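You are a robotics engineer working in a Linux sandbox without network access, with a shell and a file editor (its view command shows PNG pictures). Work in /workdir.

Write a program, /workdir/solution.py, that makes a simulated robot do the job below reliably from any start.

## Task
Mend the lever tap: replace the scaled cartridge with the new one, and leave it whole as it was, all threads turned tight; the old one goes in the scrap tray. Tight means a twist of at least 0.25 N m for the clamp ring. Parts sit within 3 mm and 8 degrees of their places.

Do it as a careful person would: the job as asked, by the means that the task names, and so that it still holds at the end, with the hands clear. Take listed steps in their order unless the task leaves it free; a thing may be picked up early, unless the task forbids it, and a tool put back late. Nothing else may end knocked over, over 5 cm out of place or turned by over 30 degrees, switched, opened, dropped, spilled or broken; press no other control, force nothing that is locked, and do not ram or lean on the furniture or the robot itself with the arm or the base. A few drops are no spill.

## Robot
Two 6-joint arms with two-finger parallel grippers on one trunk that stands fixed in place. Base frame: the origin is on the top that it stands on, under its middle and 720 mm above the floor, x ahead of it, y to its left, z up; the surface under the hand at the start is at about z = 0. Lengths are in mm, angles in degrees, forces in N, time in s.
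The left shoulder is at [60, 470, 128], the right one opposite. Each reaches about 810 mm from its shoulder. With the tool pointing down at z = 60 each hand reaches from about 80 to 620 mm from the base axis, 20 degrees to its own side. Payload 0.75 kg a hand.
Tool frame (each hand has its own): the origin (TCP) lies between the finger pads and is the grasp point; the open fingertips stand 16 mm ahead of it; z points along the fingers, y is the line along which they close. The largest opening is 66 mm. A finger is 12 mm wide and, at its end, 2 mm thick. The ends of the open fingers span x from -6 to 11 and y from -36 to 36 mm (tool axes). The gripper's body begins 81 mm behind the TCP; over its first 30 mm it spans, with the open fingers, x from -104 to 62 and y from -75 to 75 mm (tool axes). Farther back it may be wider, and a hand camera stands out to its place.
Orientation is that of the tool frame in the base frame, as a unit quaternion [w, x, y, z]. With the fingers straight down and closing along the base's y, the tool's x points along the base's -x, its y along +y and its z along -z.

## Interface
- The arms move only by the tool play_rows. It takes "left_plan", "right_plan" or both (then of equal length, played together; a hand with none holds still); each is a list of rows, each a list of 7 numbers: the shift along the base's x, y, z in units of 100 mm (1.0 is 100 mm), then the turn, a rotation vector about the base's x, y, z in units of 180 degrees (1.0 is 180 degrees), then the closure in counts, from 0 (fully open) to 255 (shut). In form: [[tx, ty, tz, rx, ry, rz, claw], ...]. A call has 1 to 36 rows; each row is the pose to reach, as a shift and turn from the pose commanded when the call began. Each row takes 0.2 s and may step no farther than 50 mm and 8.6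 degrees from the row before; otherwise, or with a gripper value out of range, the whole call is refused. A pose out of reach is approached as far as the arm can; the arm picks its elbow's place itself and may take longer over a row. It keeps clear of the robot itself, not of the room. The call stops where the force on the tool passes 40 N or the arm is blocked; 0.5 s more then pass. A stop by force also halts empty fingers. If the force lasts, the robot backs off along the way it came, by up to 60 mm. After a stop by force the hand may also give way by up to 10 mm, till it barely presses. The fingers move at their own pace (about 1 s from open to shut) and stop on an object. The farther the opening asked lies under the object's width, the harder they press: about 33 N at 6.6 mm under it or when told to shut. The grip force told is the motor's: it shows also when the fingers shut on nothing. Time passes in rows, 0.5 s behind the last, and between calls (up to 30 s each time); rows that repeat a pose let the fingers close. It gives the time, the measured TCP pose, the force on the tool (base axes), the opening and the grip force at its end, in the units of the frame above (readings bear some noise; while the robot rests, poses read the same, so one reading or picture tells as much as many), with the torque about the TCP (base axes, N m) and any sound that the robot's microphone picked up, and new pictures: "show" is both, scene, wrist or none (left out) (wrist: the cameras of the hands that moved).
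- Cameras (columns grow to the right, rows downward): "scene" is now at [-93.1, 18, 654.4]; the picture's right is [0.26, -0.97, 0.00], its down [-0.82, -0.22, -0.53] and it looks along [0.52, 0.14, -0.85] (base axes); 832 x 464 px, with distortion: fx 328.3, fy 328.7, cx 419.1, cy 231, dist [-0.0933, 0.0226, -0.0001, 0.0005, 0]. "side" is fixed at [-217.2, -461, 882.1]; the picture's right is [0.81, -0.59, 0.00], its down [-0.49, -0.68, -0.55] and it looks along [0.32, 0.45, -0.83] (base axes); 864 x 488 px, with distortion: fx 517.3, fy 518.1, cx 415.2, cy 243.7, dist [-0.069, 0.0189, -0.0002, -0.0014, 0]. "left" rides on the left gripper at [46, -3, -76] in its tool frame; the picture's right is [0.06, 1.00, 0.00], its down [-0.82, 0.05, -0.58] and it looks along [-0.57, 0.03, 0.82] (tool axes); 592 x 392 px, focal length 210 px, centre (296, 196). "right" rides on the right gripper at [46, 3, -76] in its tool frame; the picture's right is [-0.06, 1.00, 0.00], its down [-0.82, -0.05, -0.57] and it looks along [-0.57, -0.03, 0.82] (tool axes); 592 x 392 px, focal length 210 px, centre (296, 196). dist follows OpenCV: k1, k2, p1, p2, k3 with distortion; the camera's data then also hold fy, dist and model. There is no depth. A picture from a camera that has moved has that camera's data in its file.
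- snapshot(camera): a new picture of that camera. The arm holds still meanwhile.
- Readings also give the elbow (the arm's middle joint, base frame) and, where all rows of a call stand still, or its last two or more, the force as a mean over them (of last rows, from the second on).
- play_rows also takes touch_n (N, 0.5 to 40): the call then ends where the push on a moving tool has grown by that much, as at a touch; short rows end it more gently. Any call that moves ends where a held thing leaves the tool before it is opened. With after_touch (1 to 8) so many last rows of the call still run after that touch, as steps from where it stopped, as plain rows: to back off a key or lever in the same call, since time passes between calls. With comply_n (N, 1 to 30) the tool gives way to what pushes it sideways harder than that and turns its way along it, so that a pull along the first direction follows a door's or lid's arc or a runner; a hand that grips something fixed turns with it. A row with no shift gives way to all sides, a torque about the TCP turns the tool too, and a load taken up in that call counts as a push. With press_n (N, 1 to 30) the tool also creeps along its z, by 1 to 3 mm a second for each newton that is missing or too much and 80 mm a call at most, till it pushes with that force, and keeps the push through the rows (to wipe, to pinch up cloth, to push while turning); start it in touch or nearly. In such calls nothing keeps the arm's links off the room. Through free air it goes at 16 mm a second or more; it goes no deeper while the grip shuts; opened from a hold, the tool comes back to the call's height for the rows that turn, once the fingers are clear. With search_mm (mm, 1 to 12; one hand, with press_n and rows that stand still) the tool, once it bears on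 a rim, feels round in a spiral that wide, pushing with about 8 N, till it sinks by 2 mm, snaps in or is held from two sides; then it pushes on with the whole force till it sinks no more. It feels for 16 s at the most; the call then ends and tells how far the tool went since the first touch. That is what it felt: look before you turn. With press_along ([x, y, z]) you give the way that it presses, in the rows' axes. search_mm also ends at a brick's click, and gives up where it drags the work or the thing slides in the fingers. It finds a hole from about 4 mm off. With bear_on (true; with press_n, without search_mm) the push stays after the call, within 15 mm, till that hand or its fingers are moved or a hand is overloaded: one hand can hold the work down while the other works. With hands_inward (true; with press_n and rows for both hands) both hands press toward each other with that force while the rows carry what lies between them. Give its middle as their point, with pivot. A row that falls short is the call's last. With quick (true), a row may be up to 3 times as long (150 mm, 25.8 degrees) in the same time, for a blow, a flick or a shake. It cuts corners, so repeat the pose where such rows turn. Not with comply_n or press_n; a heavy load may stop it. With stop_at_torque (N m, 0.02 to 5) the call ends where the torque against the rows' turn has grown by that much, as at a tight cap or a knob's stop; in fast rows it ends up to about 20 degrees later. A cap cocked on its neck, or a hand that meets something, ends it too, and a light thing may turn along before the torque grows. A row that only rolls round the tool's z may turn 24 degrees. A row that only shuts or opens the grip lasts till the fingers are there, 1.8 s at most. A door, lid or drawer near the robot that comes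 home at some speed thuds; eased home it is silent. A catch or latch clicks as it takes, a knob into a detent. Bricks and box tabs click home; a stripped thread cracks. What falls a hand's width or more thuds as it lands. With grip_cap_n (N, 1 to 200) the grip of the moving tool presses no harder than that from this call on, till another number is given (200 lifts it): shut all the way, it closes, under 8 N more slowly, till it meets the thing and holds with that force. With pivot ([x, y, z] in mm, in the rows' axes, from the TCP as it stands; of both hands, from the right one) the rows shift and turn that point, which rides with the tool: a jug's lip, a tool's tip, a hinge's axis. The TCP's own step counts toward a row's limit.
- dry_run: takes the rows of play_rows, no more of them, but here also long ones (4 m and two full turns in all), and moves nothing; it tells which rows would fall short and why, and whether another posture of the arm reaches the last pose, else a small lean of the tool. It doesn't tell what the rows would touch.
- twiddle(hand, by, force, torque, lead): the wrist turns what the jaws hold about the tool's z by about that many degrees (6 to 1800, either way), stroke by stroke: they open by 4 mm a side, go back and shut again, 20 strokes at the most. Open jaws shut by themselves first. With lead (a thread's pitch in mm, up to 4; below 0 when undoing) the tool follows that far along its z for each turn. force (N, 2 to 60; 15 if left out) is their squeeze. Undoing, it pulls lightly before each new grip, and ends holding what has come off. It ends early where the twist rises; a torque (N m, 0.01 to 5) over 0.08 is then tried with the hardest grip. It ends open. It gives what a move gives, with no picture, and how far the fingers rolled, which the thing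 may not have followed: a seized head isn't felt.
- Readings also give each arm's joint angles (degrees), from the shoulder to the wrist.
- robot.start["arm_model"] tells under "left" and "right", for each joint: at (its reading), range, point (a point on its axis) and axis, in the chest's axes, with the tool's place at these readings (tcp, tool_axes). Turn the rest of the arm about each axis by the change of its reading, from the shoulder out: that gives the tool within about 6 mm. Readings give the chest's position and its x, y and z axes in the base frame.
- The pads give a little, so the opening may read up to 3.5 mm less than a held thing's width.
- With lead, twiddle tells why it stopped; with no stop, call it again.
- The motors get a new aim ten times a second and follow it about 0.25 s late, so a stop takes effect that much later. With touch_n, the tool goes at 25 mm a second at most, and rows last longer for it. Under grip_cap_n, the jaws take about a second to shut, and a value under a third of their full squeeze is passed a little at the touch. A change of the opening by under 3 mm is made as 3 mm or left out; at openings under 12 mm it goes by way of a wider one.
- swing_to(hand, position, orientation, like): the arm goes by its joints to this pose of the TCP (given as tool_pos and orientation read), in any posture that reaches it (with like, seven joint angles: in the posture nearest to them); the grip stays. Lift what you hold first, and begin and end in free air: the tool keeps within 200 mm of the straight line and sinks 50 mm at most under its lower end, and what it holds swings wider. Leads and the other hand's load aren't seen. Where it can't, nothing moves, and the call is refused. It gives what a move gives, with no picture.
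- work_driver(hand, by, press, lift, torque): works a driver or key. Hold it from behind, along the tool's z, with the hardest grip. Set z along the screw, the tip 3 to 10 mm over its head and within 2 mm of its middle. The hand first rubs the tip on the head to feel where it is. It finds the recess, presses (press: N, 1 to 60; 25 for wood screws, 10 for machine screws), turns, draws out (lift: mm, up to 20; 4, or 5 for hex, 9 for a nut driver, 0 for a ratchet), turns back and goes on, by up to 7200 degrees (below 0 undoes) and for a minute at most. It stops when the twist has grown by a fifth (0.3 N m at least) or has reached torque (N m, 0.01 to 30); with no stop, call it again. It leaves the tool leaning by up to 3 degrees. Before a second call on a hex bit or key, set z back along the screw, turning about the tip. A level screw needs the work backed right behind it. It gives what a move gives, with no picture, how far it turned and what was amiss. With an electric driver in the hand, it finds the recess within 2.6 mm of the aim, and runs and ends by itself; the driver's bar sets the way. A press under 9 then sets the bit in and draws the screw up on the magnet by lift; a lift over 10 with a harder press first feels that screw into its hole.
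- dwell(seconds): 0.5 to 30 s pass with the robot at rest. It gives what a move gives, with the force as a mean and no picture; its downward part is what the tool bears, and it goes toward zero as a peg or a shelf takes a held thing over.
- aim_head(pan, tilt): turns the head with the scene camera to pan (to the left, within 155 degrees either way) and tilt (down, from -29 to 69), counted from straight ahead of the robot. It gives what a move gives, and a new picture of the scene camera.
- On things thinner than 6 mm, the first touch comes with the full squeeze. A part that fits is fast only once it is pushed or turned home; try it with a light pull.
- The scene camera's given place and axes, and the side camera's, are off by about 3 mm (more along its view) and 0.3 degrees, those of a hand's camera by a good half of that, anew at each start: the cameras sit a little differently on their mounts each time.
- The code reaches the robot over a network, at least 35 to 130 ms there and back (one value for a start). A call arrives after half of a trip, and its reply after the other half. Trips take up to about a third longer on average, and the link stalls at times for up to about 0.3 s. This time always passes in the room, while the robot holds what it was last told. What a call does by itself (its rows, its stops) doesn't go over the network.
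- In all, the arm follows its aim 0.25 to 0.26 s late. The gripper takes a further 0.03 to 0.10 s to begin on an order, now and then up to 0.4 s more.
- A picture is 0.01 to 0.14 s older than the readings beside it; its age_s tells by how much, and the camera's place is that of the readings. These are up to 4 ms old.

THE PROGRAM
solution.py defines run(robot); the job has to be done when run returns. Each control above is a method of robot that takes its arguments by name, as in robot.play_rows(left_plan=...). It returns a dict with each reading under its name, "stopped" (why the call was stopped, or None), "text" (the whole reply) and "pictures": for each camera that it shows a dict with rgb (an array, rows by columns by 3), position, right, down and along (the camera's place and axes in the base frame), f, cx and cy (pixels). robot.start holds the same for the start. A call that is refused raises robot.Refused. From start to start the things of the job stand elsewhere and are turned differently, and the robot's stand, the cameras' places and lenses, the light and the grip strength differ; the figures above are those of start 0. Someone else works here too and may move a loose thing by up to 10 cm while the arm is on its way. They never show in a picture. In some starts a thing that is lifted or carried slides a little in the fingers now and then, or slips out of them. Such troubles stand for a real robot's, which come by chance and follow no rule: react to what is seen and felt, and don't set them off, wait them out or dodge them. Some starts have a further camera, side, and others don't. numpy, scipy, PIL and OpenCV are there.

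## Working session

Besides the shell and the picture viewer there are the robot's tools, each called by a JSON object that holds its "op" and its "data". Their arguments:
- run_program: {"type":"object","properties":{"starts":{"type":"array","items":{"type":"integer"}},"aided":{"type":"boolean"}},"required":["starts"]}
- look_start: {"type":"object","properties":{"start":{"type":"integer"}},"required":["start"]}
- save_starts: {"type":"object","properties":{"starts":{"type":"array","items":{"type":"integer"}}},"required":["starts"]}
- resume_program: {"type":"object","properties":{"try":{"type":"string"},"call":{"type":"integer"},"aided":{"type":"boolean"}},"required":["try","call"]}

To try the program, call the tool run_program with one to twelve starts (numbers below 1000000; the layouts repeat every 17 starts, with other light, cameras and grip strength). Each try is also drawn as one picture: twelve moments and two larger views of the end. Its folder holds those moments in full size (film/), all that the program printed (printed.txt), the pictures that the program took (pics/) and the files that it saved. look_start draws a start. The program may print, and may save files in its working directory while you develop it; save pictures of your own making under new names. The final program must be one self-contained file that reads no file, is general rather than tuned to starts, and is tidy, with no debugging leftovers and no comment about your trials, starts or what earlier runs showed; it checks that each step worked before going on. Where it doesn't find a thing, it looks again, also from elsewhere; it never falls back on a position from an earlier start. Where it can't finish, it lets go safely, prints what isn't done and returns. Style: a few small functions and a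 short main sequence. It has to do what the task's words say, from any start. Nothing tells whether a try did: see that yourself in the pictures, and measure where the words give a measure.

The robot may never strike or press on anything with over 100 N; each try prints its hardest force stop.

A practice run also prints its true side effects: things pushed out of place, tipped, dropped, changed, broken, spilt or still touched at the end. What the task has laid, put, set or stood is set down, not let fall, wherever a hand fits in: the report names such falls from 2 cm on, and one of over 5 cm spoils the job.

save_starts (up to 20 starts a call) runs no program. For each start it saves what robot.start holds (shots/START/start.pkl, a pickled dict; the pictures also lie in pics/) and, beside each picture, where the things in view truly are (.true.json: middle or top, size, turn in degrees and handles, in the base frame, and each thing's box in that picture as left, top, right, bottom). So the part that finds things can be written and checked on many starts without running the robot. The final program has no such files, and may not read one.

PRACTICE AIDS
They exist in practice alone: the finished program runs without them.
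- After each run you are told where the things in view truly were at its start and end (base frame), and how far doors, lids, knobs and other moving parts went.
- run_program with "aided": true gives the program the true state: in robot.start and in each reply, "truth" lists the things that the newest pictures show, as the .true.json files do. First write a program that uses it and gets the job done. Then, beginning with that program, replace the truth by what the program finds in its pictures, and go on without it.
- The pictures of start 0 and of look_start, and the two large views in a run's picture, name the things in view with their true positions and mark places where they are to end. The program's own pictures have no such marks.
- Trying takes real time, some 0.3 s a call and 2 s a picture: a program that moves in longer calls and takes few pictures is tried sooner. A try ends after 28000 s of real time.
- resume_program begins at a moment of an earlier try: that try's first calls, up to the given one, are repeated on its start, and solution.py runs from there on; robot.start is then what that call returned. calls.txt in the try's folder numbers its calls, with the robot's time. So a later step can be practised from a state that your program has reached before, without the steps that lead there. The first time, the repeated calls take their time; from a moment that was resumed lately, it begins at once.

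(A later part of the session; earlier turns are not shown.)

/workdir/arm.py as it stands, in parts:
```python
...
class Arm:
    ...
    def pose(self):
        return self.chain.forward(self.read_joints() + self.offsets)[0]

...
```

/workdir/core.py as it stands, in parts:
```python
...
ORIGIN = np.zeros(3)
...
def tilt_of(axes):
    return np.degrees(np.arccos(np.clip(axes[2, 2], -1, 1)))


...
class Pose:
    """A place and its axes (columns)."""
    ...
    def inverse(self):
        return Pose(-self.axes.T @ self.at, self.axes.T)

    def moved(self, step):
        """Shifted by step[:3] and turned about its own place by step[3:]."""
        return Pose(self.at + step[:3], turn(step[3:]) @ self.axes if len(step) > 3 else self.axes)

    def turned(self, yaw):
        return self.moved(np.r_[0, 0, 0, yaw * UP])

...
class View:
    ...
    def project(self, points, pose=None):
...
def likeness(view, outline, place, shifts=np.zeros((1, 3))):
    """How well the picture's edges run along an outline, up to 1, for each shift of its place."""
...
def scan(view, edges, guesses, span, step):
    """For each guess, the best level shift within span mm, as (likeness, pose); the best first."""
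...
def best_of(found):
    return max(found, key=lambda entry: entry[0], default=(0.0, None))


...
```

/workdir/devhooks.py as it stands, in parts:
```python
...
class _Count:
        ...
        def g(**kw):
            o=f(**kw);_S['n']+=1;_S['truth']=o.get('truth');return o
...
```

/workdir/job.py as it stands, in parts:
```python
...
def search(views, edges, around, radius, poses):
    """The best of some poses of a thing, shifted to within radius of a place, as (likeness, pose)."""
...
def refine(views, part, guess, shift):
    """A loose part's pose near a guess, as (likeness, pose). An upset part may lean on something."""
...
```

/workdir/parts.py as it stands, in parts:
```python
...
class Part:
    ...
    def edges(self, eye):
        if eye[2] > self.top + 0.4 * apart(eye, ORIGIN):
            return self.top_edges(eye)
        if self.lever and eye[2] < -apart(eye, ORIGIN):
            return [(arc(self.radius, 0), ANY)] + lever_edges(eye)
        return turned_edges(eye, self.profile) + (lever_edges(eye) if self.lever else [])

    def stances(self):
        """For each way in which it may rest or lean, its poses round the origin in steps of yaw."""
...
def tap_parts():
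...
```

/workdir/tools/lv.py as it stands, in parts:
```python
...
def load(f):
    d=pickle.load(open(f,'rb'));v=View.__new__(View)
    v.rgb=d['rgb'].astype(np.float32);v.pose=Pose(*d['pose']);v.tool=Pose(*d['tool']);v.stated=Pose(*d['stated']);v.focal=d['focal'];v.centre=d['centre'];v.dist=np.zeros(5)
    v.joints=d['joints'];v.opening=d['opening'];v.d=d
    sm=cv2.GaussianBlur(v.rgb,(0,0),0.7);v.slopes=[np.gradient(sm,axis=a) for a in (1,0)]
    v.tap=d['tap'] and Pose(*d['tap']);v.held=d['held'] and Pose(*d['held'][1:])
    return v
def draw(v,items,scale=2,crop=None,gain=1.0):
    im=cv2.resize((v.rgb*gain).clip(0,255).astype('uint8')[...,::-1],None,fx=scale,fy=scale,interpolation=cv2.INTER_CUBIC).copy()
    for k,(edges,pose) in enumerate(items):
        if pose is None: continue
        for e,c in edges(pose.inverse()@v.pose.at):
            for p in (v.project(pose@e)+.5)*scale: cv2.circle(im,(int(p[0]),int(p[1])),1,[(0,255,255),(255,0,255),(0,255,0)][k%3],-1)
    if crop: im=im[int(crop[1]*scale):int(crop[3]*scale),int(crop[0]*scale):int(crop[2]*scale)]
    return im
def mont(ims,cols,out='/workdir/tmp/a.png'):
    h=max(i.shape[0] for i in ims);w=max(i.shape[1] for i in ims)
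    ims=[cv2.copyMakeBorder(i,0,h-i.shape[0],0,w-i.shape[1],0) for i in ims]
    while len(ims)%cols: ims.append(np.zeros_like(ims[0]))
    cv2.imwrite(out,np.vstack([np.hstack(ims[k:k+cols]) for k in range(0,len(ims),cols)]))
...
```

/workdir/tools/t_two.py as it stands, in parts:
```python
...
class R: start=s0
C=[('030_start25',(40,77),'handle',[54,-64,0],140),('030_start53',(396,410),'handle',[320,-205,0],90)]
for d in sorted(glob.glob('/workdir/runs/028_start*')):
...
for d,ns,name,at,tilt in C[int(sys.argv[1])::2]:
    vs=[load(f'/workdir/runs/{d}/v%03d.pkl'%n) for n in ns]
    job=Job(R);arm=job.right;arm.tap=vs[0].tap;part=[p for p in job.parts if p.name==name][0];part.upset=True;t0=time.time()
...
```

View /workdir/tmp/a.png

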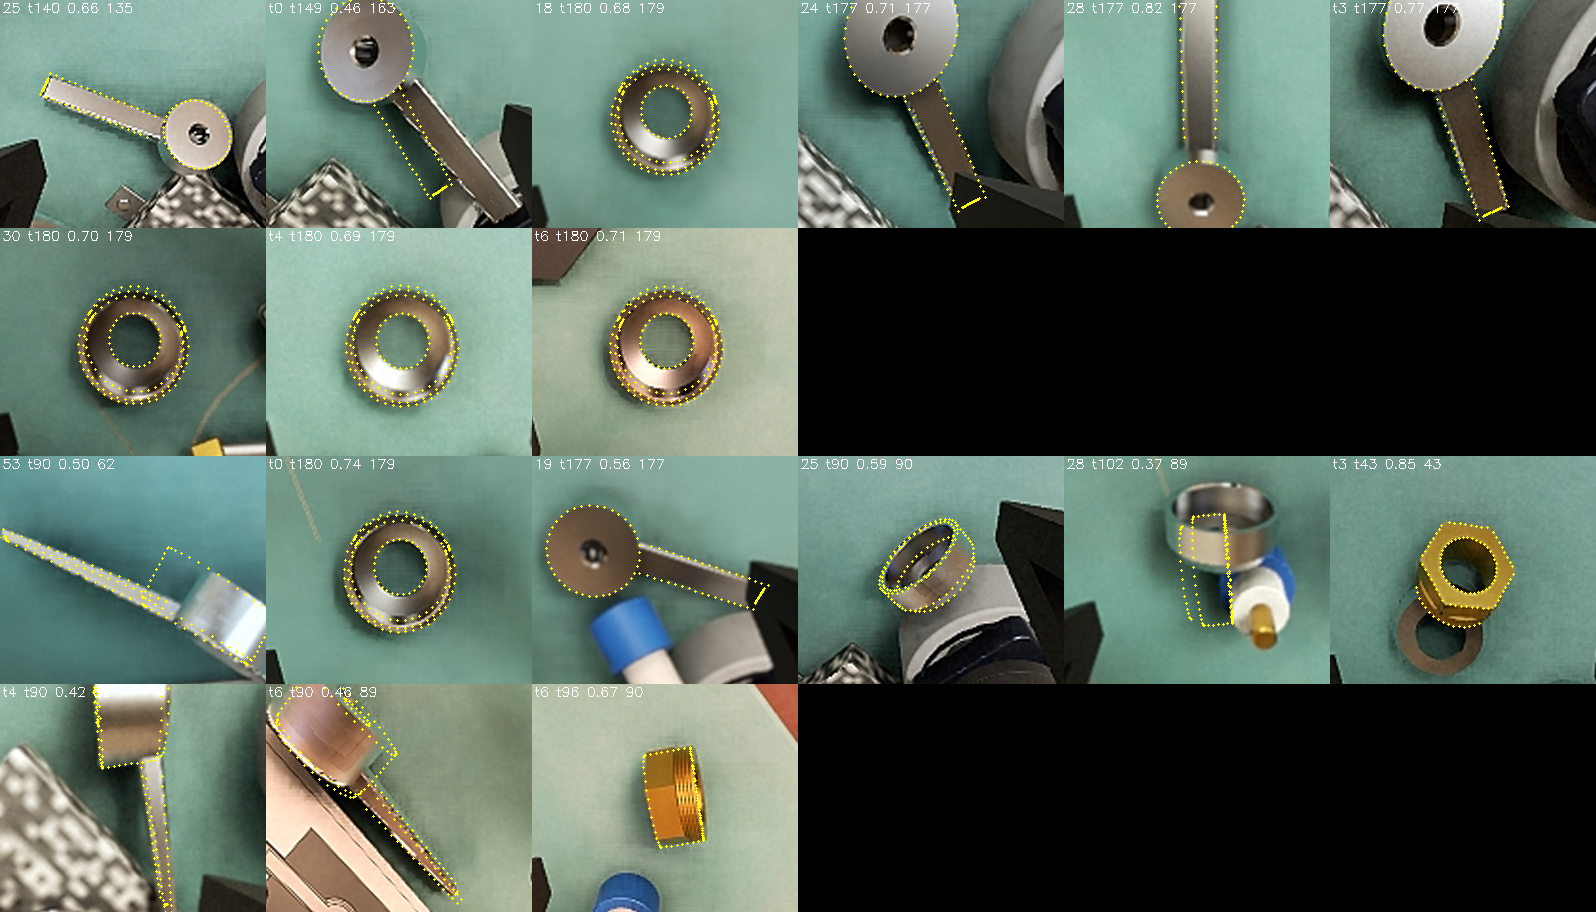

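```bash
cd /workdir/tools && cat > q.py <<'E'
from lv import *
part=tap_parts()[0];part.upset=True;ims=[]
st=list(part.stances())
for d,ns,at in (('030_start53',(410,396),[313,-205,0]),('028_start4',(31,34),None),('028_start6',(35,38),None)):
    vs=[load(f'/workdir/runs/{d}/v%03d.pkl'%n) for n in ns]
    if at is None: at=[q for q in vs[0].d['truth'] if q['name'].endswith('handle')][0]['centre']
    res=[search(vs,part.edges,np.array(at,float)*[1,1,0],60,st[k]) for k in (2,8)]
    sc,p=best_of(res);print(d,[round(r[0],2) for r in res],p@part.spine[0])
    for v in vs:
        o=part.edges(p.inverse()@v.pose.at)
        print('   ',' '.join('%d:%.2f'%(len(e[0]),likeness(v,[e],p)[0]) for e in o))
        px=v.project(p@[0,-37,13]).astype(int).clip([70,60],[520,330])
        ims.append(draw(v,[(part.edges,p)],3.6,(px[0]-70,px[1]-60,px[0]+70,px[1]+60)))
mont(ims[::2]+ims[1::2],3)
E
python3 q.py
```

```text
030_start53 [np.float64(0.21), np.float64(0.24)] [ 375.3 -153.3   21. ]
    36:0.26 20:0.34 20:-0.09 8:-0.35 8:-0.15 18:0.82 18:0.13 18:0.55 18:0.90
    36:0.12 22:-0.00 20:0.40 8:0.01 8:0.00 18:0.01 18:-0.05 18:-0.05 18:0.85
028_start4 [np.float64(0.38), np.float64(0.33)] [ 82.8 -39.5  20.9]
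    36:0.48 12:0.81 8:-0.08 12:0.17 8:0.25 8:0.25 8:-0.41 18:0.14 18:0.43 18:0.24 18:0.83
    16:0.26 11:0.76 12:0.57 8:0.41 12:0.14 7:-0.01 8:0.21 8:-0.25 18:0.36 18:0.47 18:0.27 18:0.92
028_start6 [np.float64(0.47), np.float64(0.41)] [ 284.3 -242.1   21.6]
    11:0.72 8:0.64 11:0.78 8:0.47 13:-0.08 10:-0.05 3:-0.27 3:-0.17 8:0.70 8:-0.11 18:0.74 18:0.79 18:0.89 18:0.43
    10:0.77 8:0.05 10:0.43 9:0.39 37:0.04 19:0.53 8:0.18 8:-0.26 18:0.78 18:0.36 18:0.45 18:0.78
```

View /workdir/tmp/a.png

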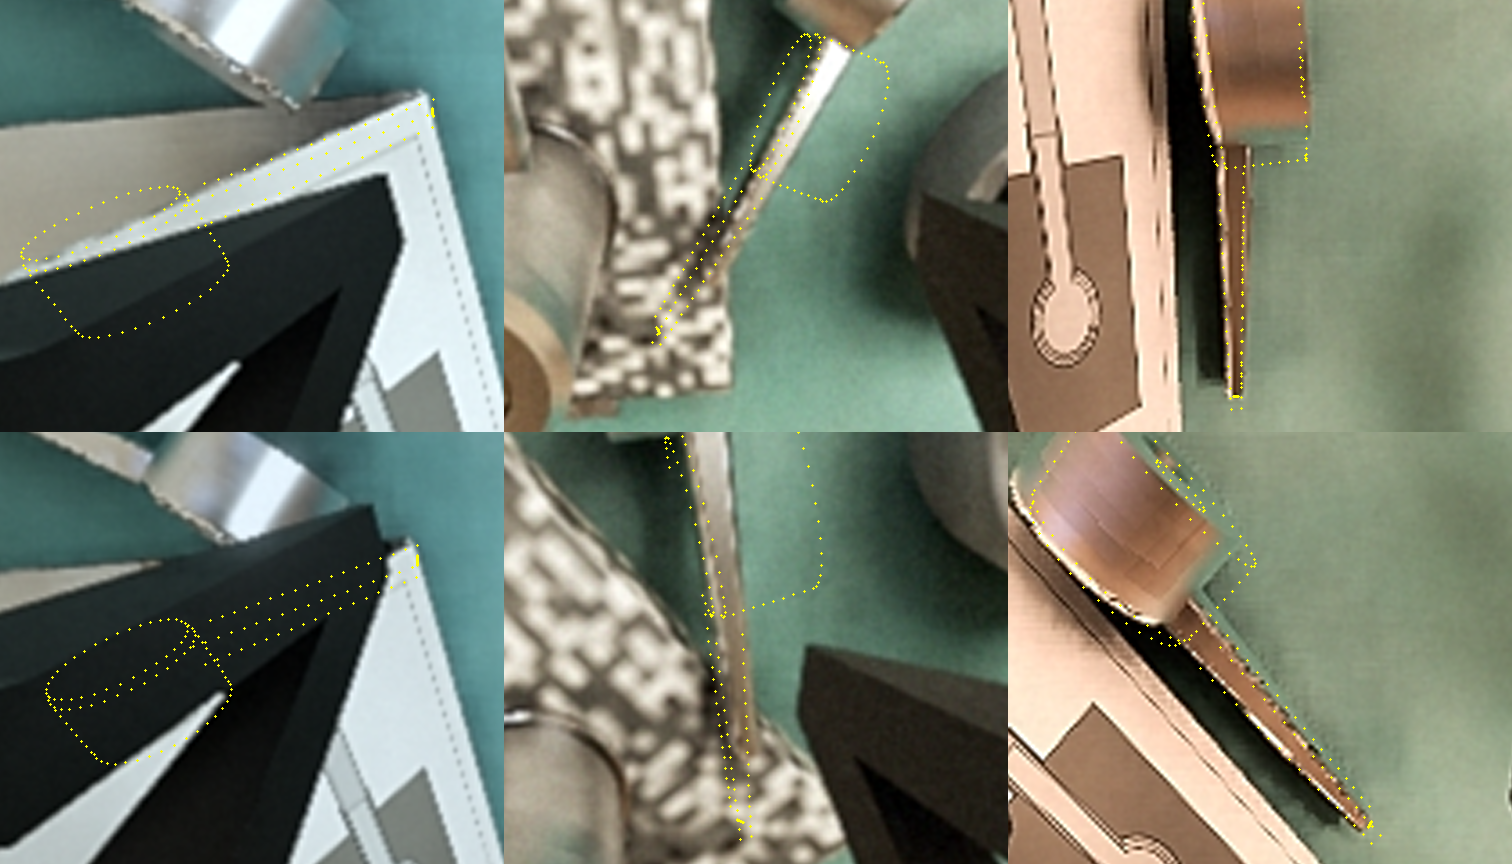

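```bash
cd /workdir/tools && cat > q.py <<'E'
from lv import *
part=tap_parts()[0];part.upset=True;ims=[]
st=list(part.stances())
for d,ns in (('030_start53',(410,396)),('028_start4',(31,34)),('028_start6',(35,38))):
    vs=[load(f'/workdir/runs/{d}/v%03d.pkl'%n) for n in ns]
    c=np.array([356,-229,0.] if '53' in d else [q for q in vs[0].d['truth'] if q['name'].endswith('handle')][0]['centre'],float)*[1,1,0]
    G=[]
    for k in (2,8):
        for y in range(0,360,2):
            p=Pose(ORIGIN).turned(y)@st[k][0];G.append(p.moved((c-p@[0,-37,15])*[1,1,0]))
    f=scan(vs[0],part.edges,G,12,1.5)
    sc,p=best_of(refine(vs,part,q,2) for _,q in f[:6]);print(d,'%.2f'%f[0][0],'%.2f'%sc,tilt_of(p.axes))
    for v in vs:
        o=part.edges(p.inverse()@v.pose.at)
        print('   ',' '.join('%d:%.2f'%(len(e[0]),likeness(v,[e],p)[0]) for e in o))
        px=v.project(p@[0,-37,13]).astype(int).clip([70,60],[520,330])
        im=draw(v,[(part.edges,p)],3.6,(px[0]-70,px[1]-60,px[0]+70,px[1]+60))
        if v is vs[1]:
            l=np.log(cv2.GaussianBlur(vs[0].rgb,(0,0),.8).clip(1));g=l[...,1]-l[...,0];u=np.median(g[g>.05]);px=vs[0].project(p@[0,-37,13]).astype(int).clip([70,60],[520,330])
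            m=((1-g/u).clip(0,1)*255).astype('uint8')[px[1]-60:px[1]+60,px[0]-70:px[0]+70]
            im=cv2.resize(np.dstack([m]*3),None,fx=3.6,fy=3.6)
        ims.append(im)
mont(ims[::2]+ims[1::2],3)
E
python3 q.py
```

```text
030_start53 0.30 0.44 63.448679616892235
    21:0.44 19:-0.09 20:0.46 8:0.86 8:-0.21 18:0.67 18:0.72 18:0.79 18:-0.63
    18:0.43 19:0.04 37:0.51 19:0.86 8:0.88 8:0.03 18:0.85 18:0.86 18:0.84 18:-0.65
028_start4 0.52 0.43 89.99960487255676
    18:0.48 19:0.25 37:0.56 19:0.30 8:0.47 8:0.75 18:0.33 18:0.66 18:0.61 18:0.68
    18:0.46 19:-0.15 37:0.63 19:0.76 8:0.43 8:0.76 18:0.32 18:0.37 18:0.79 18:-0.77
028_start6 0.55 0.50 91.11679678962379
    10:0.91 9:0.81 10:0.55 9:0.29 15:0.37 14:0.40 19:0.74 8:0.27 8:0.35 18:0.65 18:0.79 18:0.83 18:0.55
    9:0.89 9:0.79 10:0.62 9:0.60 37:0.36 19:0.26 8:0.26 8:0.35 18:0.73 18:0.21 18:0.57 18:0.84
```

View /workdir/tmp/a.png

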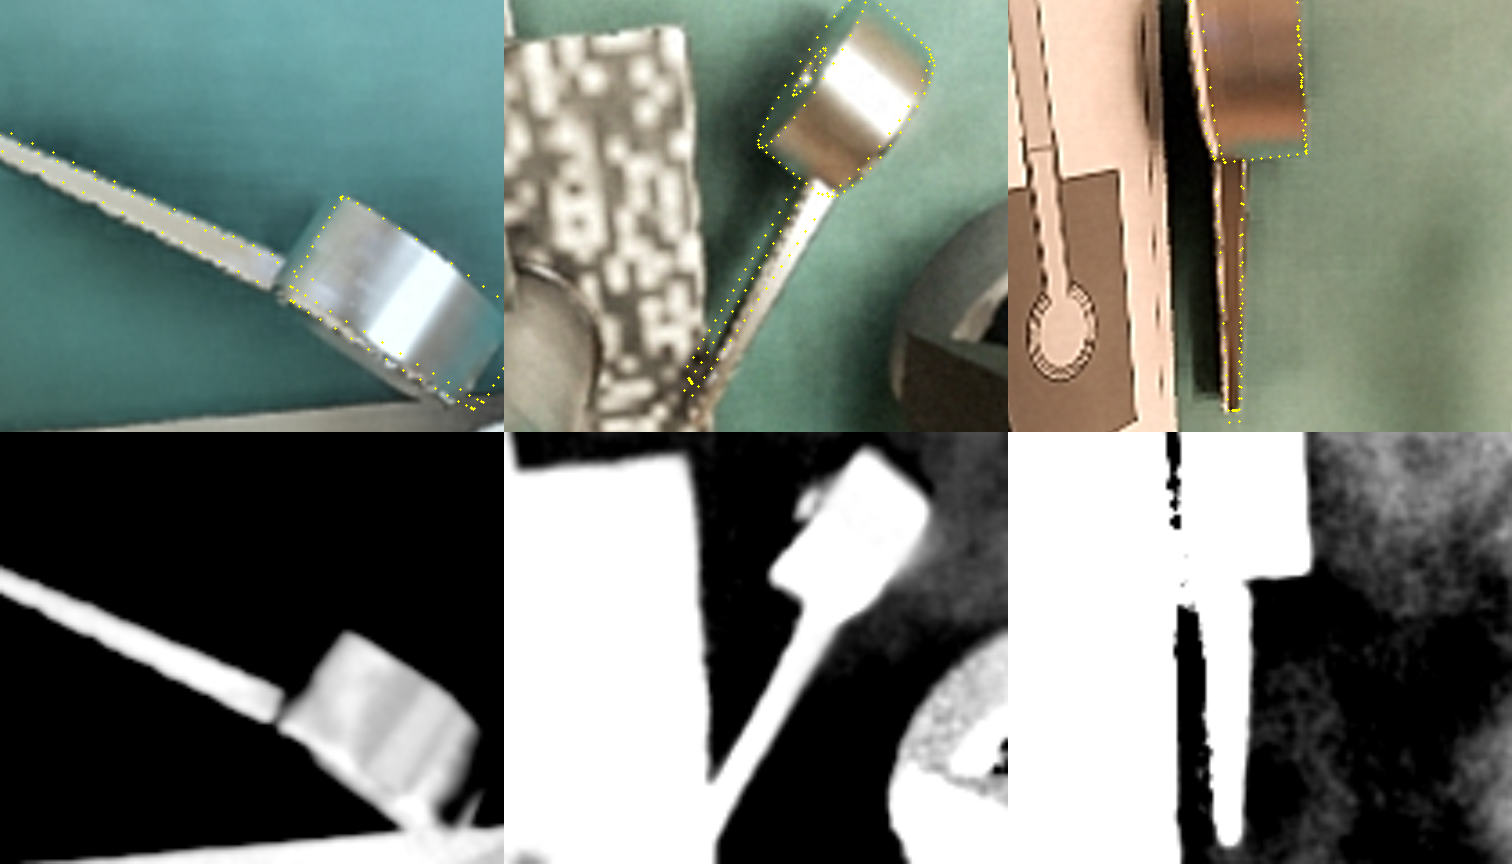

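```bash
cd /workdir && ls && wc -l core.py parts.py arm.py job.py devhooks.py && cat core.py
```

```text
__pycache__
arm.py
build.py
core.py
dev.py
devhooks.py
job.py
lib0.py
old
parts.py
pics
runs
shots
solution.py
start0
tmp
tools
  283 core.py
  205 parts.py
  217 arm.py
  867 job.py
   32 devhooks.py
 1604 total
from contextlib import suppress
from dataclasses import dataclass, replace
from itertools import product
from typing import Callable

import cv2
import numpy as np
from scipy.ndimage import gaussian_filter1d
from scipy.spatial.transform import Rotation

ORIGIN = np.zeros(3)
UP = np.array([0.0, 0.0, 1.0])
DOWN = np.diag([-1.0, 1.0, -1.0])


class Trouble(Exception):
    """A step of the job did not work."""


class Lost(Trouble):
    """A part is not to be found where the hand can take it."""


# ---------------------------------------------------------------- geometry

def turn(rotvec):
    return Rotation.from_rotvec(rotvec, degrees=True).as_matrix()


def rotvec(matrix):
    return Rotation.from_matrix(matrix).as_rotvec(degrees=True)


def upright(yaw, lean=0.0):
    """The tool's axes with the fingers down, turned by yaw and leant about their closing line."""
    return turn(yaw * UP) @ DOWN @ turn([0, lean, 0])


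def yaw_of(axes):
    return np.degrees(np.arctan2(-axes[0, 1], axes[1, 1]))


def lean_of(axes):
    return np.degrees(np.arctan2(axes[2, 0], -axes[2, 2]))


def tilt_of(axes):
    return np.degrees(np.arccos(np.clip(axes[2, 2], -1, 1)))


def wrap(angle, period=360.0):
    return (angle + period / 2) % period - period / 2


def heading(angle):
    angle = np.radians(angle)
    return np.stack([np.cos(angle), np.sin(angle), 0 * angle], -1)


def apart(a, b):
    """The level distance between two places."""
    return np.hypot(*np.moveaxis(np.subtract(a, b)[..., :2], -1, 0))


def grid(xs, ys, z=0.0):
    return np.stack(np.meshgrid(xs, ys, [z], indexing="ij"), -1)[:, :, 0].astype(float)


class Pose:
    """A place and its axes (columns)."""

    def __init__(self, at, axes=np.eye(3)):
        self.at, self.axes = np.array(at, float), np.array(axes, float)

    def __matmul__(self, other):
        if isinstance(other, Pose):
            return Pose(self @ other.at, self.axes @ other.axes)
        return np.asarray(other, float) @ self.axes.T + self.at

    def inverse(self):
        return Pose(-self.axes.T @ self.at, self.axes.T)

    def moved(self, step):
        """Shifted by step[:3] and turned about its own place by step[3:]."""
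        return Pose(self.at + step[:3], turn(step[3:]) @ self.axes if len(step) > 3 else self.axes)

    def turned(self, yaw):
        return self.moved(np.r_[0, 0, 0, yaw * UP])

    def level(self, z):
        return Pose([*self.at[:2], z], self.axes)

    def to(self, other):
        return np.r_[other.at - self.at, rotvec(other.axes @ self.axes.T)]


class Chain:
    """Kinematics of one arm's six moving joints."""
    MOVING = [0, 1, 3, 4, 5, 6]

    def __init__(self, model, chest):
        self.home, self.limits, axes, points = (
            np.array(model[key], float)[self.MOVING] for key in ("at", "range", "axis", "point"))
        self.axes = axes / np.linalg.norm(axes, axis=1, keepdims=True)
        self.points = points + chest
        self.tool = Pose(np.add(model["tcp"], chest), turn(rotvec(np.transpose(model["tool_axes"]))))

    def forward(self, joints):
        """The tool's pose and its Jacobian (mm and degrees per degree)."""
        link, axes, points = Pose([0, 0, 0]), [], []
        for axis, point, bend in zip(self.axes, self.points, turn(self.axes * (joints - self.home)[:, None])):
            axes.append(link.axes @ axis)
            points.append(link @ point)
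            link = link @ Pose(point - bend @ point, bend)
        tool = link @ self.tool
        return tool, np.c_[np.radians(np.cross(axes, tool.at - points)), axes].T

    def solve(self, goal, joints):
        """The joint angles for a pose, from a guess nearby; None if there are none."""
        for _ in range(40):
            tool, jacobian = self.forward(joints)
            miss = tool.to(goal)
            if np.abs(miss).max() < 0.01:
                return joints
            step = np.linalg.lstsq(jacobian, miss, rcond=1e-4)[0]
            joints = joints + step / max(1.0, np.abs(step).max() / 25)
        return None


# ---------------------------------------------------------------- pictures

class View:
    """A picture with its lens and the pose of its camera."""

    def __init__(self, picture):
        self.rgb = np.asarray(picture["rgb"], np.float32)
        axes = np.transpose([picture["right"], picture["down"], picture["along"]])
        self.pose = Pose(picture["position"], turn(rotvec(axes)))
        self.focal = np.array([picture["f"], picture.get("fy", picture["f"])])
        self.centre = np.array([picture["cx"], picture["cy"]]) - 0.5
        self.dist = np.array(picture.get("dist", np.zeros(5)), float)
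        smooth = cv2.GaussianBlur(self.rgb, (0, 0), 0.7)
        self.slopes = [np.gradient(smooth, axis=axis) for axis in (1, 0)]

    def project(self, points, pose=None):
        local = (pose or self.pose).inverse() @ points
        x, y = (local[..., k] / np.maximum(local[..., 2], 1.0) for k in (0, 1))
        if self.dist.any():
            (k1, k2, p1, p2, k3), r2 = self.dist, x * x + y * y
            radial = 1 + r2 * (k1 + r2 * (k2 + r2 * k3))
            x, y = (x * radial + 2 * p1 * x * y + p2 * (r2 + 2 * x * x),
                    y * radial + 2 * p2 * x * y + p1 * (r2 + 2 * y * y))
        return np.stack([x * self.focal[0] + self.centre[0], y * self.focal[1] + self.centre[1]], -1)

    def colours(self, pixels):
        """The colours at a 2-D array of pixel places; black outside the picture."""
        return cv2.remap(self.rgb, pixels.astype(np.float32), None, cv2.INTER_CUBIC)

    def inside(self, pixels, margin=2):
        return ((pixels > margin) & (pixels < np.array(self.rgb.shape[1::-1]) - 1 - margin)).all(-1)


# A cue says how the colour changes across an edge, going outward: weights of
# red, green and blue, scaled so that 1 is a faint edge. ANY takes every change.
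ONTO_TABLE = np.array([-1.0, 1.0, 0.0]) / 4
OFF_DARK = np.array([1.0, 1.0, 1.0]) / 20
OFF_RED = np.array([-1.0, 1.0, 0.0]) / 12
ANY = None
STEP = 0.25


def normals_of(pixels):
    along = np.gradient(pixels, axis=0)
    return along[:, ::-1] * [-1, 1] / (np.linalg.norm(along, axis=1, keepdims=True) + 1e-9)


def strength_of(slope, cue):
    return np.sqrt(slope ** 2 @ np.ones(3)) / 12 if cue is None else np.maximum(slope @ cue, 0)


def likeness(view, outline, place, shifts=np.zeros((1, 3))):
    """How well the picture's edges run along an outline, up to 1, for each shift of its place."""
    scores = []
    for edge, cue in outline:
        nx, ny = normals_of(view.project(place @ edge)).T[..., None]
        spots = view.project(place @ edge + shifts[:, None]).astype(np.float32)
        gx, gy = (cv2.remap(slope, spots, None, cv2.INTER_LINEAR) for slope in view.slopes)
        across, along = strength_of(gx * nx + gy * ny, cue) ** 2, strength_of(gx * ny - gy * nx, cue) ** 2
        scores.append((across - along) / (across + along + 0.3))
    return np.hstack(scores).mean(1)


def scan(view, edges, guesses, span, step):
    """For each guess, the best level shift within span mm, as (likeness, pose); the best first."""
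    offsets, found = grid(*[np.arange(-span, span + 0.1, step)] * 2).reshape(-1, 3), []
    for guess in guesses:
        if view.inside(view.project(guess.at), -20):
            scores = likeness(view, edges(guess.inverse() @ view.pose.at), guess, offsets)
            found.append((scores.max(), guess.moved(offsets[scores.argmax()])))
    return sorted(found, key=lambda entry: -entry[0])


def measure(model, x, spread, reach):
    """Edge strengths across a model's outlines, and how each parameter shifts those."""
    strokes, across, strength = model(x), np.arange(-reach, reach + STEP / 2, STEP), []
    normals = [normals_of(pixels) for _, pixels, _ in strokes]
    for (view, pixels, cue), normal in zip(strokes, normals):
        colours = view.colours(pixels[:, None] + across[:, None] * normal[:, None])
        slope = gaussian_filter1d(colours, 0.6 / STEP, axis=1, order=1) / STEP
        strength.append(strength_of(slope, cue) * view.inside(pixels)[:, None])
    flat = lambda found: np.vstack([pixels for _, pixels, _ in found])
    shifts = [((flat(model(x + 0.01 * step)) - flat(strokes)) * np.vstack(normals)).sum(1) * 100
              for step in np.diag(spread)]
    return np.vstack(strength), np.transpose(shifts)


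def best_guess(strength, shifts, reach):
    """The parameters (in spreads) that lay the outlines on most edges, by a narrowing search."""
    random = np.random.default_rng(0)
    rows = np.arange(len(strength))
    soft = strength ** 2 / (1 + strength ** 2)
    guesses, width = np.zeros((1, shifts.shape[1])), 1.0
    sway = np.sqrt((shifts ** 2).sum(1).mean())
    for _ in range(7):
        blurred = gaussian_filter1d(soft, max(0.5, 0.2 * width * sway) / STEP, axis=1, mode="constant")
        guesses = np.repeat(guesses, 1500 // len(guesses), axis=0)
        guesses = guesses + width * random.normal(size=guesses.shape)
        places = np.clip((guesses @ shifts.T + reach) / STEP + 0.5, 0, soft.shape[1] - 1).astype(int)
        score = blurred[rows, places].mean(1) * np.exp(-0.01 * (guesses ** 2).sum(1))
        guesses, width = guesses[np.argsort(-score)[:15]], width * 0.55
    return guesses[0]


def fit(model, spread, reach=0.0):
    """The parameters that lay a model's outlines on the edges in its pictures.

    model(x) lists strokes (view, pixels, cue), each running anticlockwise round its thing;
    x is near zero, within about spread. With a reach (pixels) a wide search comes first.
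    """
    spread = np.array(spread, float)
    x = np.zeros(len(spread))
    if reach:
        x = best_guess(*measure(model, x, spread, reach), reach)
    for window in (2.0, 1.0):
        strength, shifts = measure(model, x * spread, spread, 5.0)
        across, rows, step = np.arange(-5.0, 5.1, STEP), np.arange(len(strength)), np.zeros(len(x))
        peaks = np.zeros_like(strength)
        peaks[:, 1:-1] = (strength[:, 1:-1] >= strength[:, :-2]) & (strength[:, 1:-1] > strength[:, 2:])
        peaks *= strength ** 2 / (1 + strength ** 2)
        for _ in range(8):
            near = peaks * np.exp(-0.5 * ((across - (shifts @ step)[:, None]) / window) ** 2)
            pick = np.clip(near.argmax(1), 1, len(across) - 2)
            low, top, high = (strength[rows, pick + k] for k in (-1, 0, 1))
            found = across[pick] + STEP * np.clip(0.5 * (high - low) / (2 * top - low - high + 1e-9), -1, 1)
            miss = found - shifts @ step
            weight = near[rows, pick] / (1 + (miss / (0.5 * window)) ** 2) / 0.6 ** 2
            step = np.linalg.solve(shifts.T * weight @ shifts + np.eye(len(x)), shifts.T * weight @ found - x)
        x = x + step
    return x * spread


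def best_of(found):
    return max(found, key=lambda entry: entry[0], default=(0.0, None))


def locate(views, edges, guess, spread, frame=None):
    """The pose near guess whose edges lie on those in the pictures, as (likeness, pose).

    spread bounds the shifts along and the turns about the axes of frame (or of guess).
    """
    outlines = [(view, edges(guess.inverse() @ view.pose.at)) for view in views]
    frame = frame or guess
    local = frame.inverse() @ guess

    def placed(x):
        return frame @ Pose(x[:3], turn(x[3:])) @ local

    def strokes(x):
        pose = placed(x)
        return [(view, view.project(pose @ edge), cue) for view, outline in outlines for edge, cue in outline]

    poses = [placed(fit(strokes, spread, reach)) for reach in (0.0, 22.0)]
    return best_of((np.mean([likeness(*outline, pose) for outline in outlines]), pose) for pose in poses)
```

```bash
cd /workdir && cat parts.py
```

```text
from core import *

# ---------------------------------------------------------------- shapes (mm)

RIM = 103.0
STEM_TOP = 141.0
PLATE_TOP = 19.5
TRAY_FLOOR = 4.0


def line(a, b, count):
    return np.linspace(a, b, count)


def arc(radius, height, start=0.0, end=360.0, count=40):
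    """Points on a level circle, anticlockwise seen from above."""
    return radius * heading(start + (np.arange(count) + 0.5) * (end - start) / count) + height * UP


def facing(eye, radius, height, half, count=24):
    """The part of a level circle that is nearest to the eye, or with half below 0 farthest."""
    middle = np.degrees(np.arctan2(eye[1], eye[0])) + (180 if half < 0 else 0)
    return arc(radius, height, middle - abs(half), middle + abs(half), count)


def box_edges(eye, x, y, top, cue):
    """The outline of a box on the table: the foot of each side that faces the eye, else its top."""
    corners, edges = np.array([[x, -y, top], [x, y, top], [-x, y, top], [-x, -y, top]], float), []
    for a, b in zip(corners, np.roll(corners, -1, axis=0)):
        faces_eye = np.cross(b - a, UP) @ (eye - a) > 0
        edges.append((line(0.94 * a + 0.06 * b, 0.06 * a + 0.94 * b, 24) * [1, 1, not faces_eye], cue))
    return edges


def plate_edges(eye):
    return box_edges(eye, 60, 80, PLATE_TOP, ONTO_TABLE)


def tap_edges(eye):
    spout = [line([12, -170, 84], [12, -85, 66], 16), line([-12, -85, 66], [-12, -170, 84], 16)]
    return plate_edges(eye) + [(edge, ANY) for edge in spout]


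def tray_edges(eye):
    return box_edges(eye, 50, 65, 27, OFF_RED)


def leaflet_edges(eye):
    corners = np.array([[65, 210, 132], [0, 210, 0], [0, -210, 0], [65, -210, 132]], float)
    return [(line(0.97 * a + 0.03 * b, 0.03 * a + 0.97 * b, 20), ONTO_TABLE) for a, b in zip(corners, corners[1:])]


def rim_edges(eye):
    return [(arc(24.25, RIM), ANY), (arc(19.9, RIM), ANY)]


def neck_edges(eye):
    return [(facing(eye, 12, 51.2, 150, 30), ANY), (facing(eye, 12, 28.3, 60, 10), ANY),
            (facing(eye, 4.3, 73.8, -70, 10), ANY)]


def cartridge_edges(eye):
    return neck_edges(eye) + [(facing(eye, 17.5, 28.3, 80), ANY), (facing(eye, 17.5, 0, 70), ANY)]


def hexagon_edges(eye):
    corners = arc(20.78, 19.3, -30, 390, 7)
    return [(arc(12.3, 19.3), ANY)] + [(line(0.9 * a + 0.1 * b, 0.1 * a + 0.9 * b, 8), ANY)
                                       for a, b in zip(corners, corners[1:])]


def ring_edges(eye):
    return hexagon_edges(eye) + [(facing(eye, 19.7, 0, 60, 16), ANY)]


def dome_edges(eye):
    return [(arc(20.8, 19), ANY), (arc(12.5, 19, count=30), ANY), (facing(eye, 24.25, 13.4, 70, 16), ANY),
            (facing(eye, 24.25, 0, 60, 16), ANY)]


def handle_edges(eye):
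    return [(arc(19.4, 24.5, -60, 240), ANY), (facing(eye, 21, 0, 70, 16), ANY),
            (line([7.6, -80, 28.2], [7.6, -25, 24], 16), ANY), (line([-7.6, -25, 24], [-7.6, -80, 28.2], 16), ANY)]


def lever_edges(eye):
    """The long edges of the handle's lever that show, and its end."""
    ends = [([x, -94, tip], [x, -26, root]) for x in (7.6, -7.6) for tip, root in ((29.5, 23.8), (26.3, 17.3))
            if (eye[2] > 24) == (root > 20) or np.sign(x) * eye[0] > 0.6 * np.linalg.norm(eye)]
    across = np.cross(eye / np.linalg.norm(eye), [0, 1, 0]) * [5, 0, 0.8]
    ends.append(([0, -94, 28] + across, [0, -94, 28] - across))
    return [(line(a, b, 18), ANY) for a, b in ends]


def turned_edges(eye, profile):
    """The rims and sides of a turned body, as far as the eye sees them. Its profile lists (radius, height)."""
    section = cv2.fillPoly(np.zeros((360, 120), np.uint8), [np.int32(4 * np.array(profile) + [0, 8])], 1)
    section, seen = cv2.erode(section, np.ones((5, 5))), []
    strokes = [arc(r, z, count=int(12 + 1.2 * r)) for r, z in profile if r]
    for (r, z), (next_r, next_z) in zip(profile, profile[1:]):
        if r == next_r and r < apart(eye, ORIGIN):
            sides = np.arctan2(eye[1], eye[0]) + np.array([1, -1]) * np.arccos(r / apart(eye, ORIGIN))
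            strokes += [line(at + z * UP, at + next_z * UP, int(abs(z - next_z) / 2.5) + 2)[1:-1]
                        for at in r * heading(np.degrees(sides))]
    for stroke in strokes:
        ways = (eye - stroke) / np.linalg.norm(eye - stroke, axis=1, keepdims=True)
        rays = stroke[:, None] + np.arange(1, 60, 0.7)[:, None] * ways[:, None]
        hidden = section[np.int32(4 * rays[..., 2] + 8).clip(0, 359), np.int32(4 * apart(rays, ORIGIN)).clip(0, 119)]
        runs = [run[k > 0:] for k, run in enumerate(np.split(stroke, np.flatnonzero(hidden.any(1))))]
        seen += [(run, ANY) for run in runs if len(run) > 2]
    return seen


PADS = np.array([4.0, 0.0, 10.0])   # the middle of the fingertips' pads, in tool axes


@dataclass
class Hold:
    """A way to hold a part."""
    tool: Pose                  # the tool's pose in the part's frame
    width: float                # the opening
    rough: bool = False         # whether it serves only to carry the part as it lies


@dataclass(eq=False)
class Part:
    """A part of the tap. Its frame lies at its foot, with the tap's axes when it is fitted."""
    name: str
    profile: list               # its section, as (radius, height)
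    top_edges: Callable         # its edges as seen from above
    fitted_edges: Callable      # those of them that show when it is in the tap
    seat: float                 # the height of its foot in the tap
    entry: float                # the height of its foot where it first meets what guides it
    tips: float                 # the height of the fingertips over its foot when it is held
    width: float                # the opening when it is held
    waist: float = 9.5          # the height at which a leaning hand holds it
    ahead: float = PADS[0]      # where its axis lies between the pads, along the tool's x
    period: int = 0             # the turn after which it looks the same; 0 if it is round
    lever: float = 0.0          # how far its lever stands out, along -y
    press_width: float = 0.0    # the opening at which the fingertips bear on its top
    pose: Pose = None           # where it was last seen on the table
    on_tap: bool = True         # whether it may be on the tap
    upset: bool = False         # whether it may lie otherwise than upright

    def __post_init__(self):
        self.radius, self.top = np.max(self.profile, axis=0)
        self.hull = np.vstack([arc(r, z, count=24) for r, z in self.profile])
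        self.spine = np.array([[0, 0, 10], [0, -self.lever, self.top - 10]])
        if self.lever:
            self.hull = np.vstack([self.hull, *(grid([-7.6, 7.6], [-self.lever], z)[:, 0] for z in (24.4, 29.8))])
        self.height = self.hull[:, 2].max()

    def edges(self, eye):
        if eye[2] > self.top + 0.4 * apart(eye, ORIGIN):
            return self.top_edges(eye)
        if self.lever and eye[2] < -apart(eye, ORIGIN):
            return [(arc(self.radius, 0), ANY)] + lever_edges(eye)
        return turned_edges(eye, self.profile) + (lever_edges(eye) if self.lever else [])

    def stances(self):
        """For each way in which it may rest or lean, its poses round the origin in steps of yaw."""
        for roll in [0] if not self.upset else range(-150, 181, 30) if self.lever else range(0, 181, 45):
            axes, period = turn([0, roll, 0]), 360 if roll % 180 else self.period
            if self.lever and abs(roll) > 45:
                hub, tip = map(min, np.split(self.hull @ axes[2], [-4]))
                axes = turn([np.degrees((tip - hub) / self.lever), 0, 0]) @ axes
            at = np.r_[axes[:2, 2] * self.top / 2, (self.hull @ axes[2]).min()]
            yield [Pose(ORIGIN).turned(yaw) @ Pose(-at, axes) for yaw in range(0, period or 1, 6 if self.lever else 10)]

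    def grasp(self, at, yaw, lean=0.0):
        """The tool's pose for holding the part where it stands upright."""
        axes = upright(yaw, lean)
        if abs(lean) > 15:
            return Pose(at + self.waist * UP - axes @ PADS, axes)
        return Pose(at + (self.tips + 6) * UP - axes @ [self.ahead, 0, PADS[2]], axes)

    def holds(self):
        """The ways to hold it. The hand leans away from a lever, passes beside it, or takes it."""
        for spin, lean in product(range(0, 360, 10), [0, *range(20, 181, 10), *range(-180, -19, 10)]):
            across = np.sin(np.radians(spin))
            if self.lever:
                fits = abs(across) > 0.7 and lean * across > -21 or spin % 180 == 0 and lean in (-110, -120)
            else:
                fits = lean or spin % (self.period or 10) == 0
            if fits:
                yield Hold(self.grasp(ORIGIN, spin, lean), self.width)
        for out, roll, spin, lean in product((42, 60) if self.lever else (), range(4), (90, -90), range(-40, 41, 20)):
            axes = turn([0, 90 * roll, 0]) @ upright(spin, lean)
            yield Hold(Pose([0, -out, 18.2 + 0.095 * out] - axes @ [4, 0, 12], axes), 5 if roll % 2 else 15, True)

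    def spread(self, shift, rise=1.5, tilt=0.01):
        return [shift, shift, rise, tilt, tilt, 4 if self.period or self.upset else 0.01]


def tap_parts():
    hub = [(0, 26.5), (20, 23.5), (21, 21), (21, 0), (6.4, 0), (0, 6)]
    dome = [(12.5, 19), (20.8, 19), (24.25, 13.4), (24.25, 0), (22.4, 0), (22.4, 11)]
    ring = [(12.3, 19.3), (19.5, 19.3), (19.5, 0), (12.3, 0)]
    cartridge = [(0, 74), (4.3, 74), (4.3, 51.2), (12, 51.2), (12, 28.3), (17.5, 28.3), (17.5, 0), (0, 0)]
    old = Part("old cartridge", cartridge, cartridge_edges, neck_edges, 67, RIM, 39, 22.5, waist=44)
    return (Part("handle", hub, handle_edges, handle_edges, 123, STEM_TOP, 2.0, 40.5, period=360, lever=94,
                 press_width=13),
            Part("dome cover", dome, dome_edges, dome_edges, RIM, 115.5, 2.5, 47.5, press_width=29),
            Part("clamp ring", ring, ring_edges, hexagon_edges, 96, 118.5, 9.8, 35.4, period=60, ahead=0.0),
            old, replace(old, name="new cartridge", on_tap=False))
```

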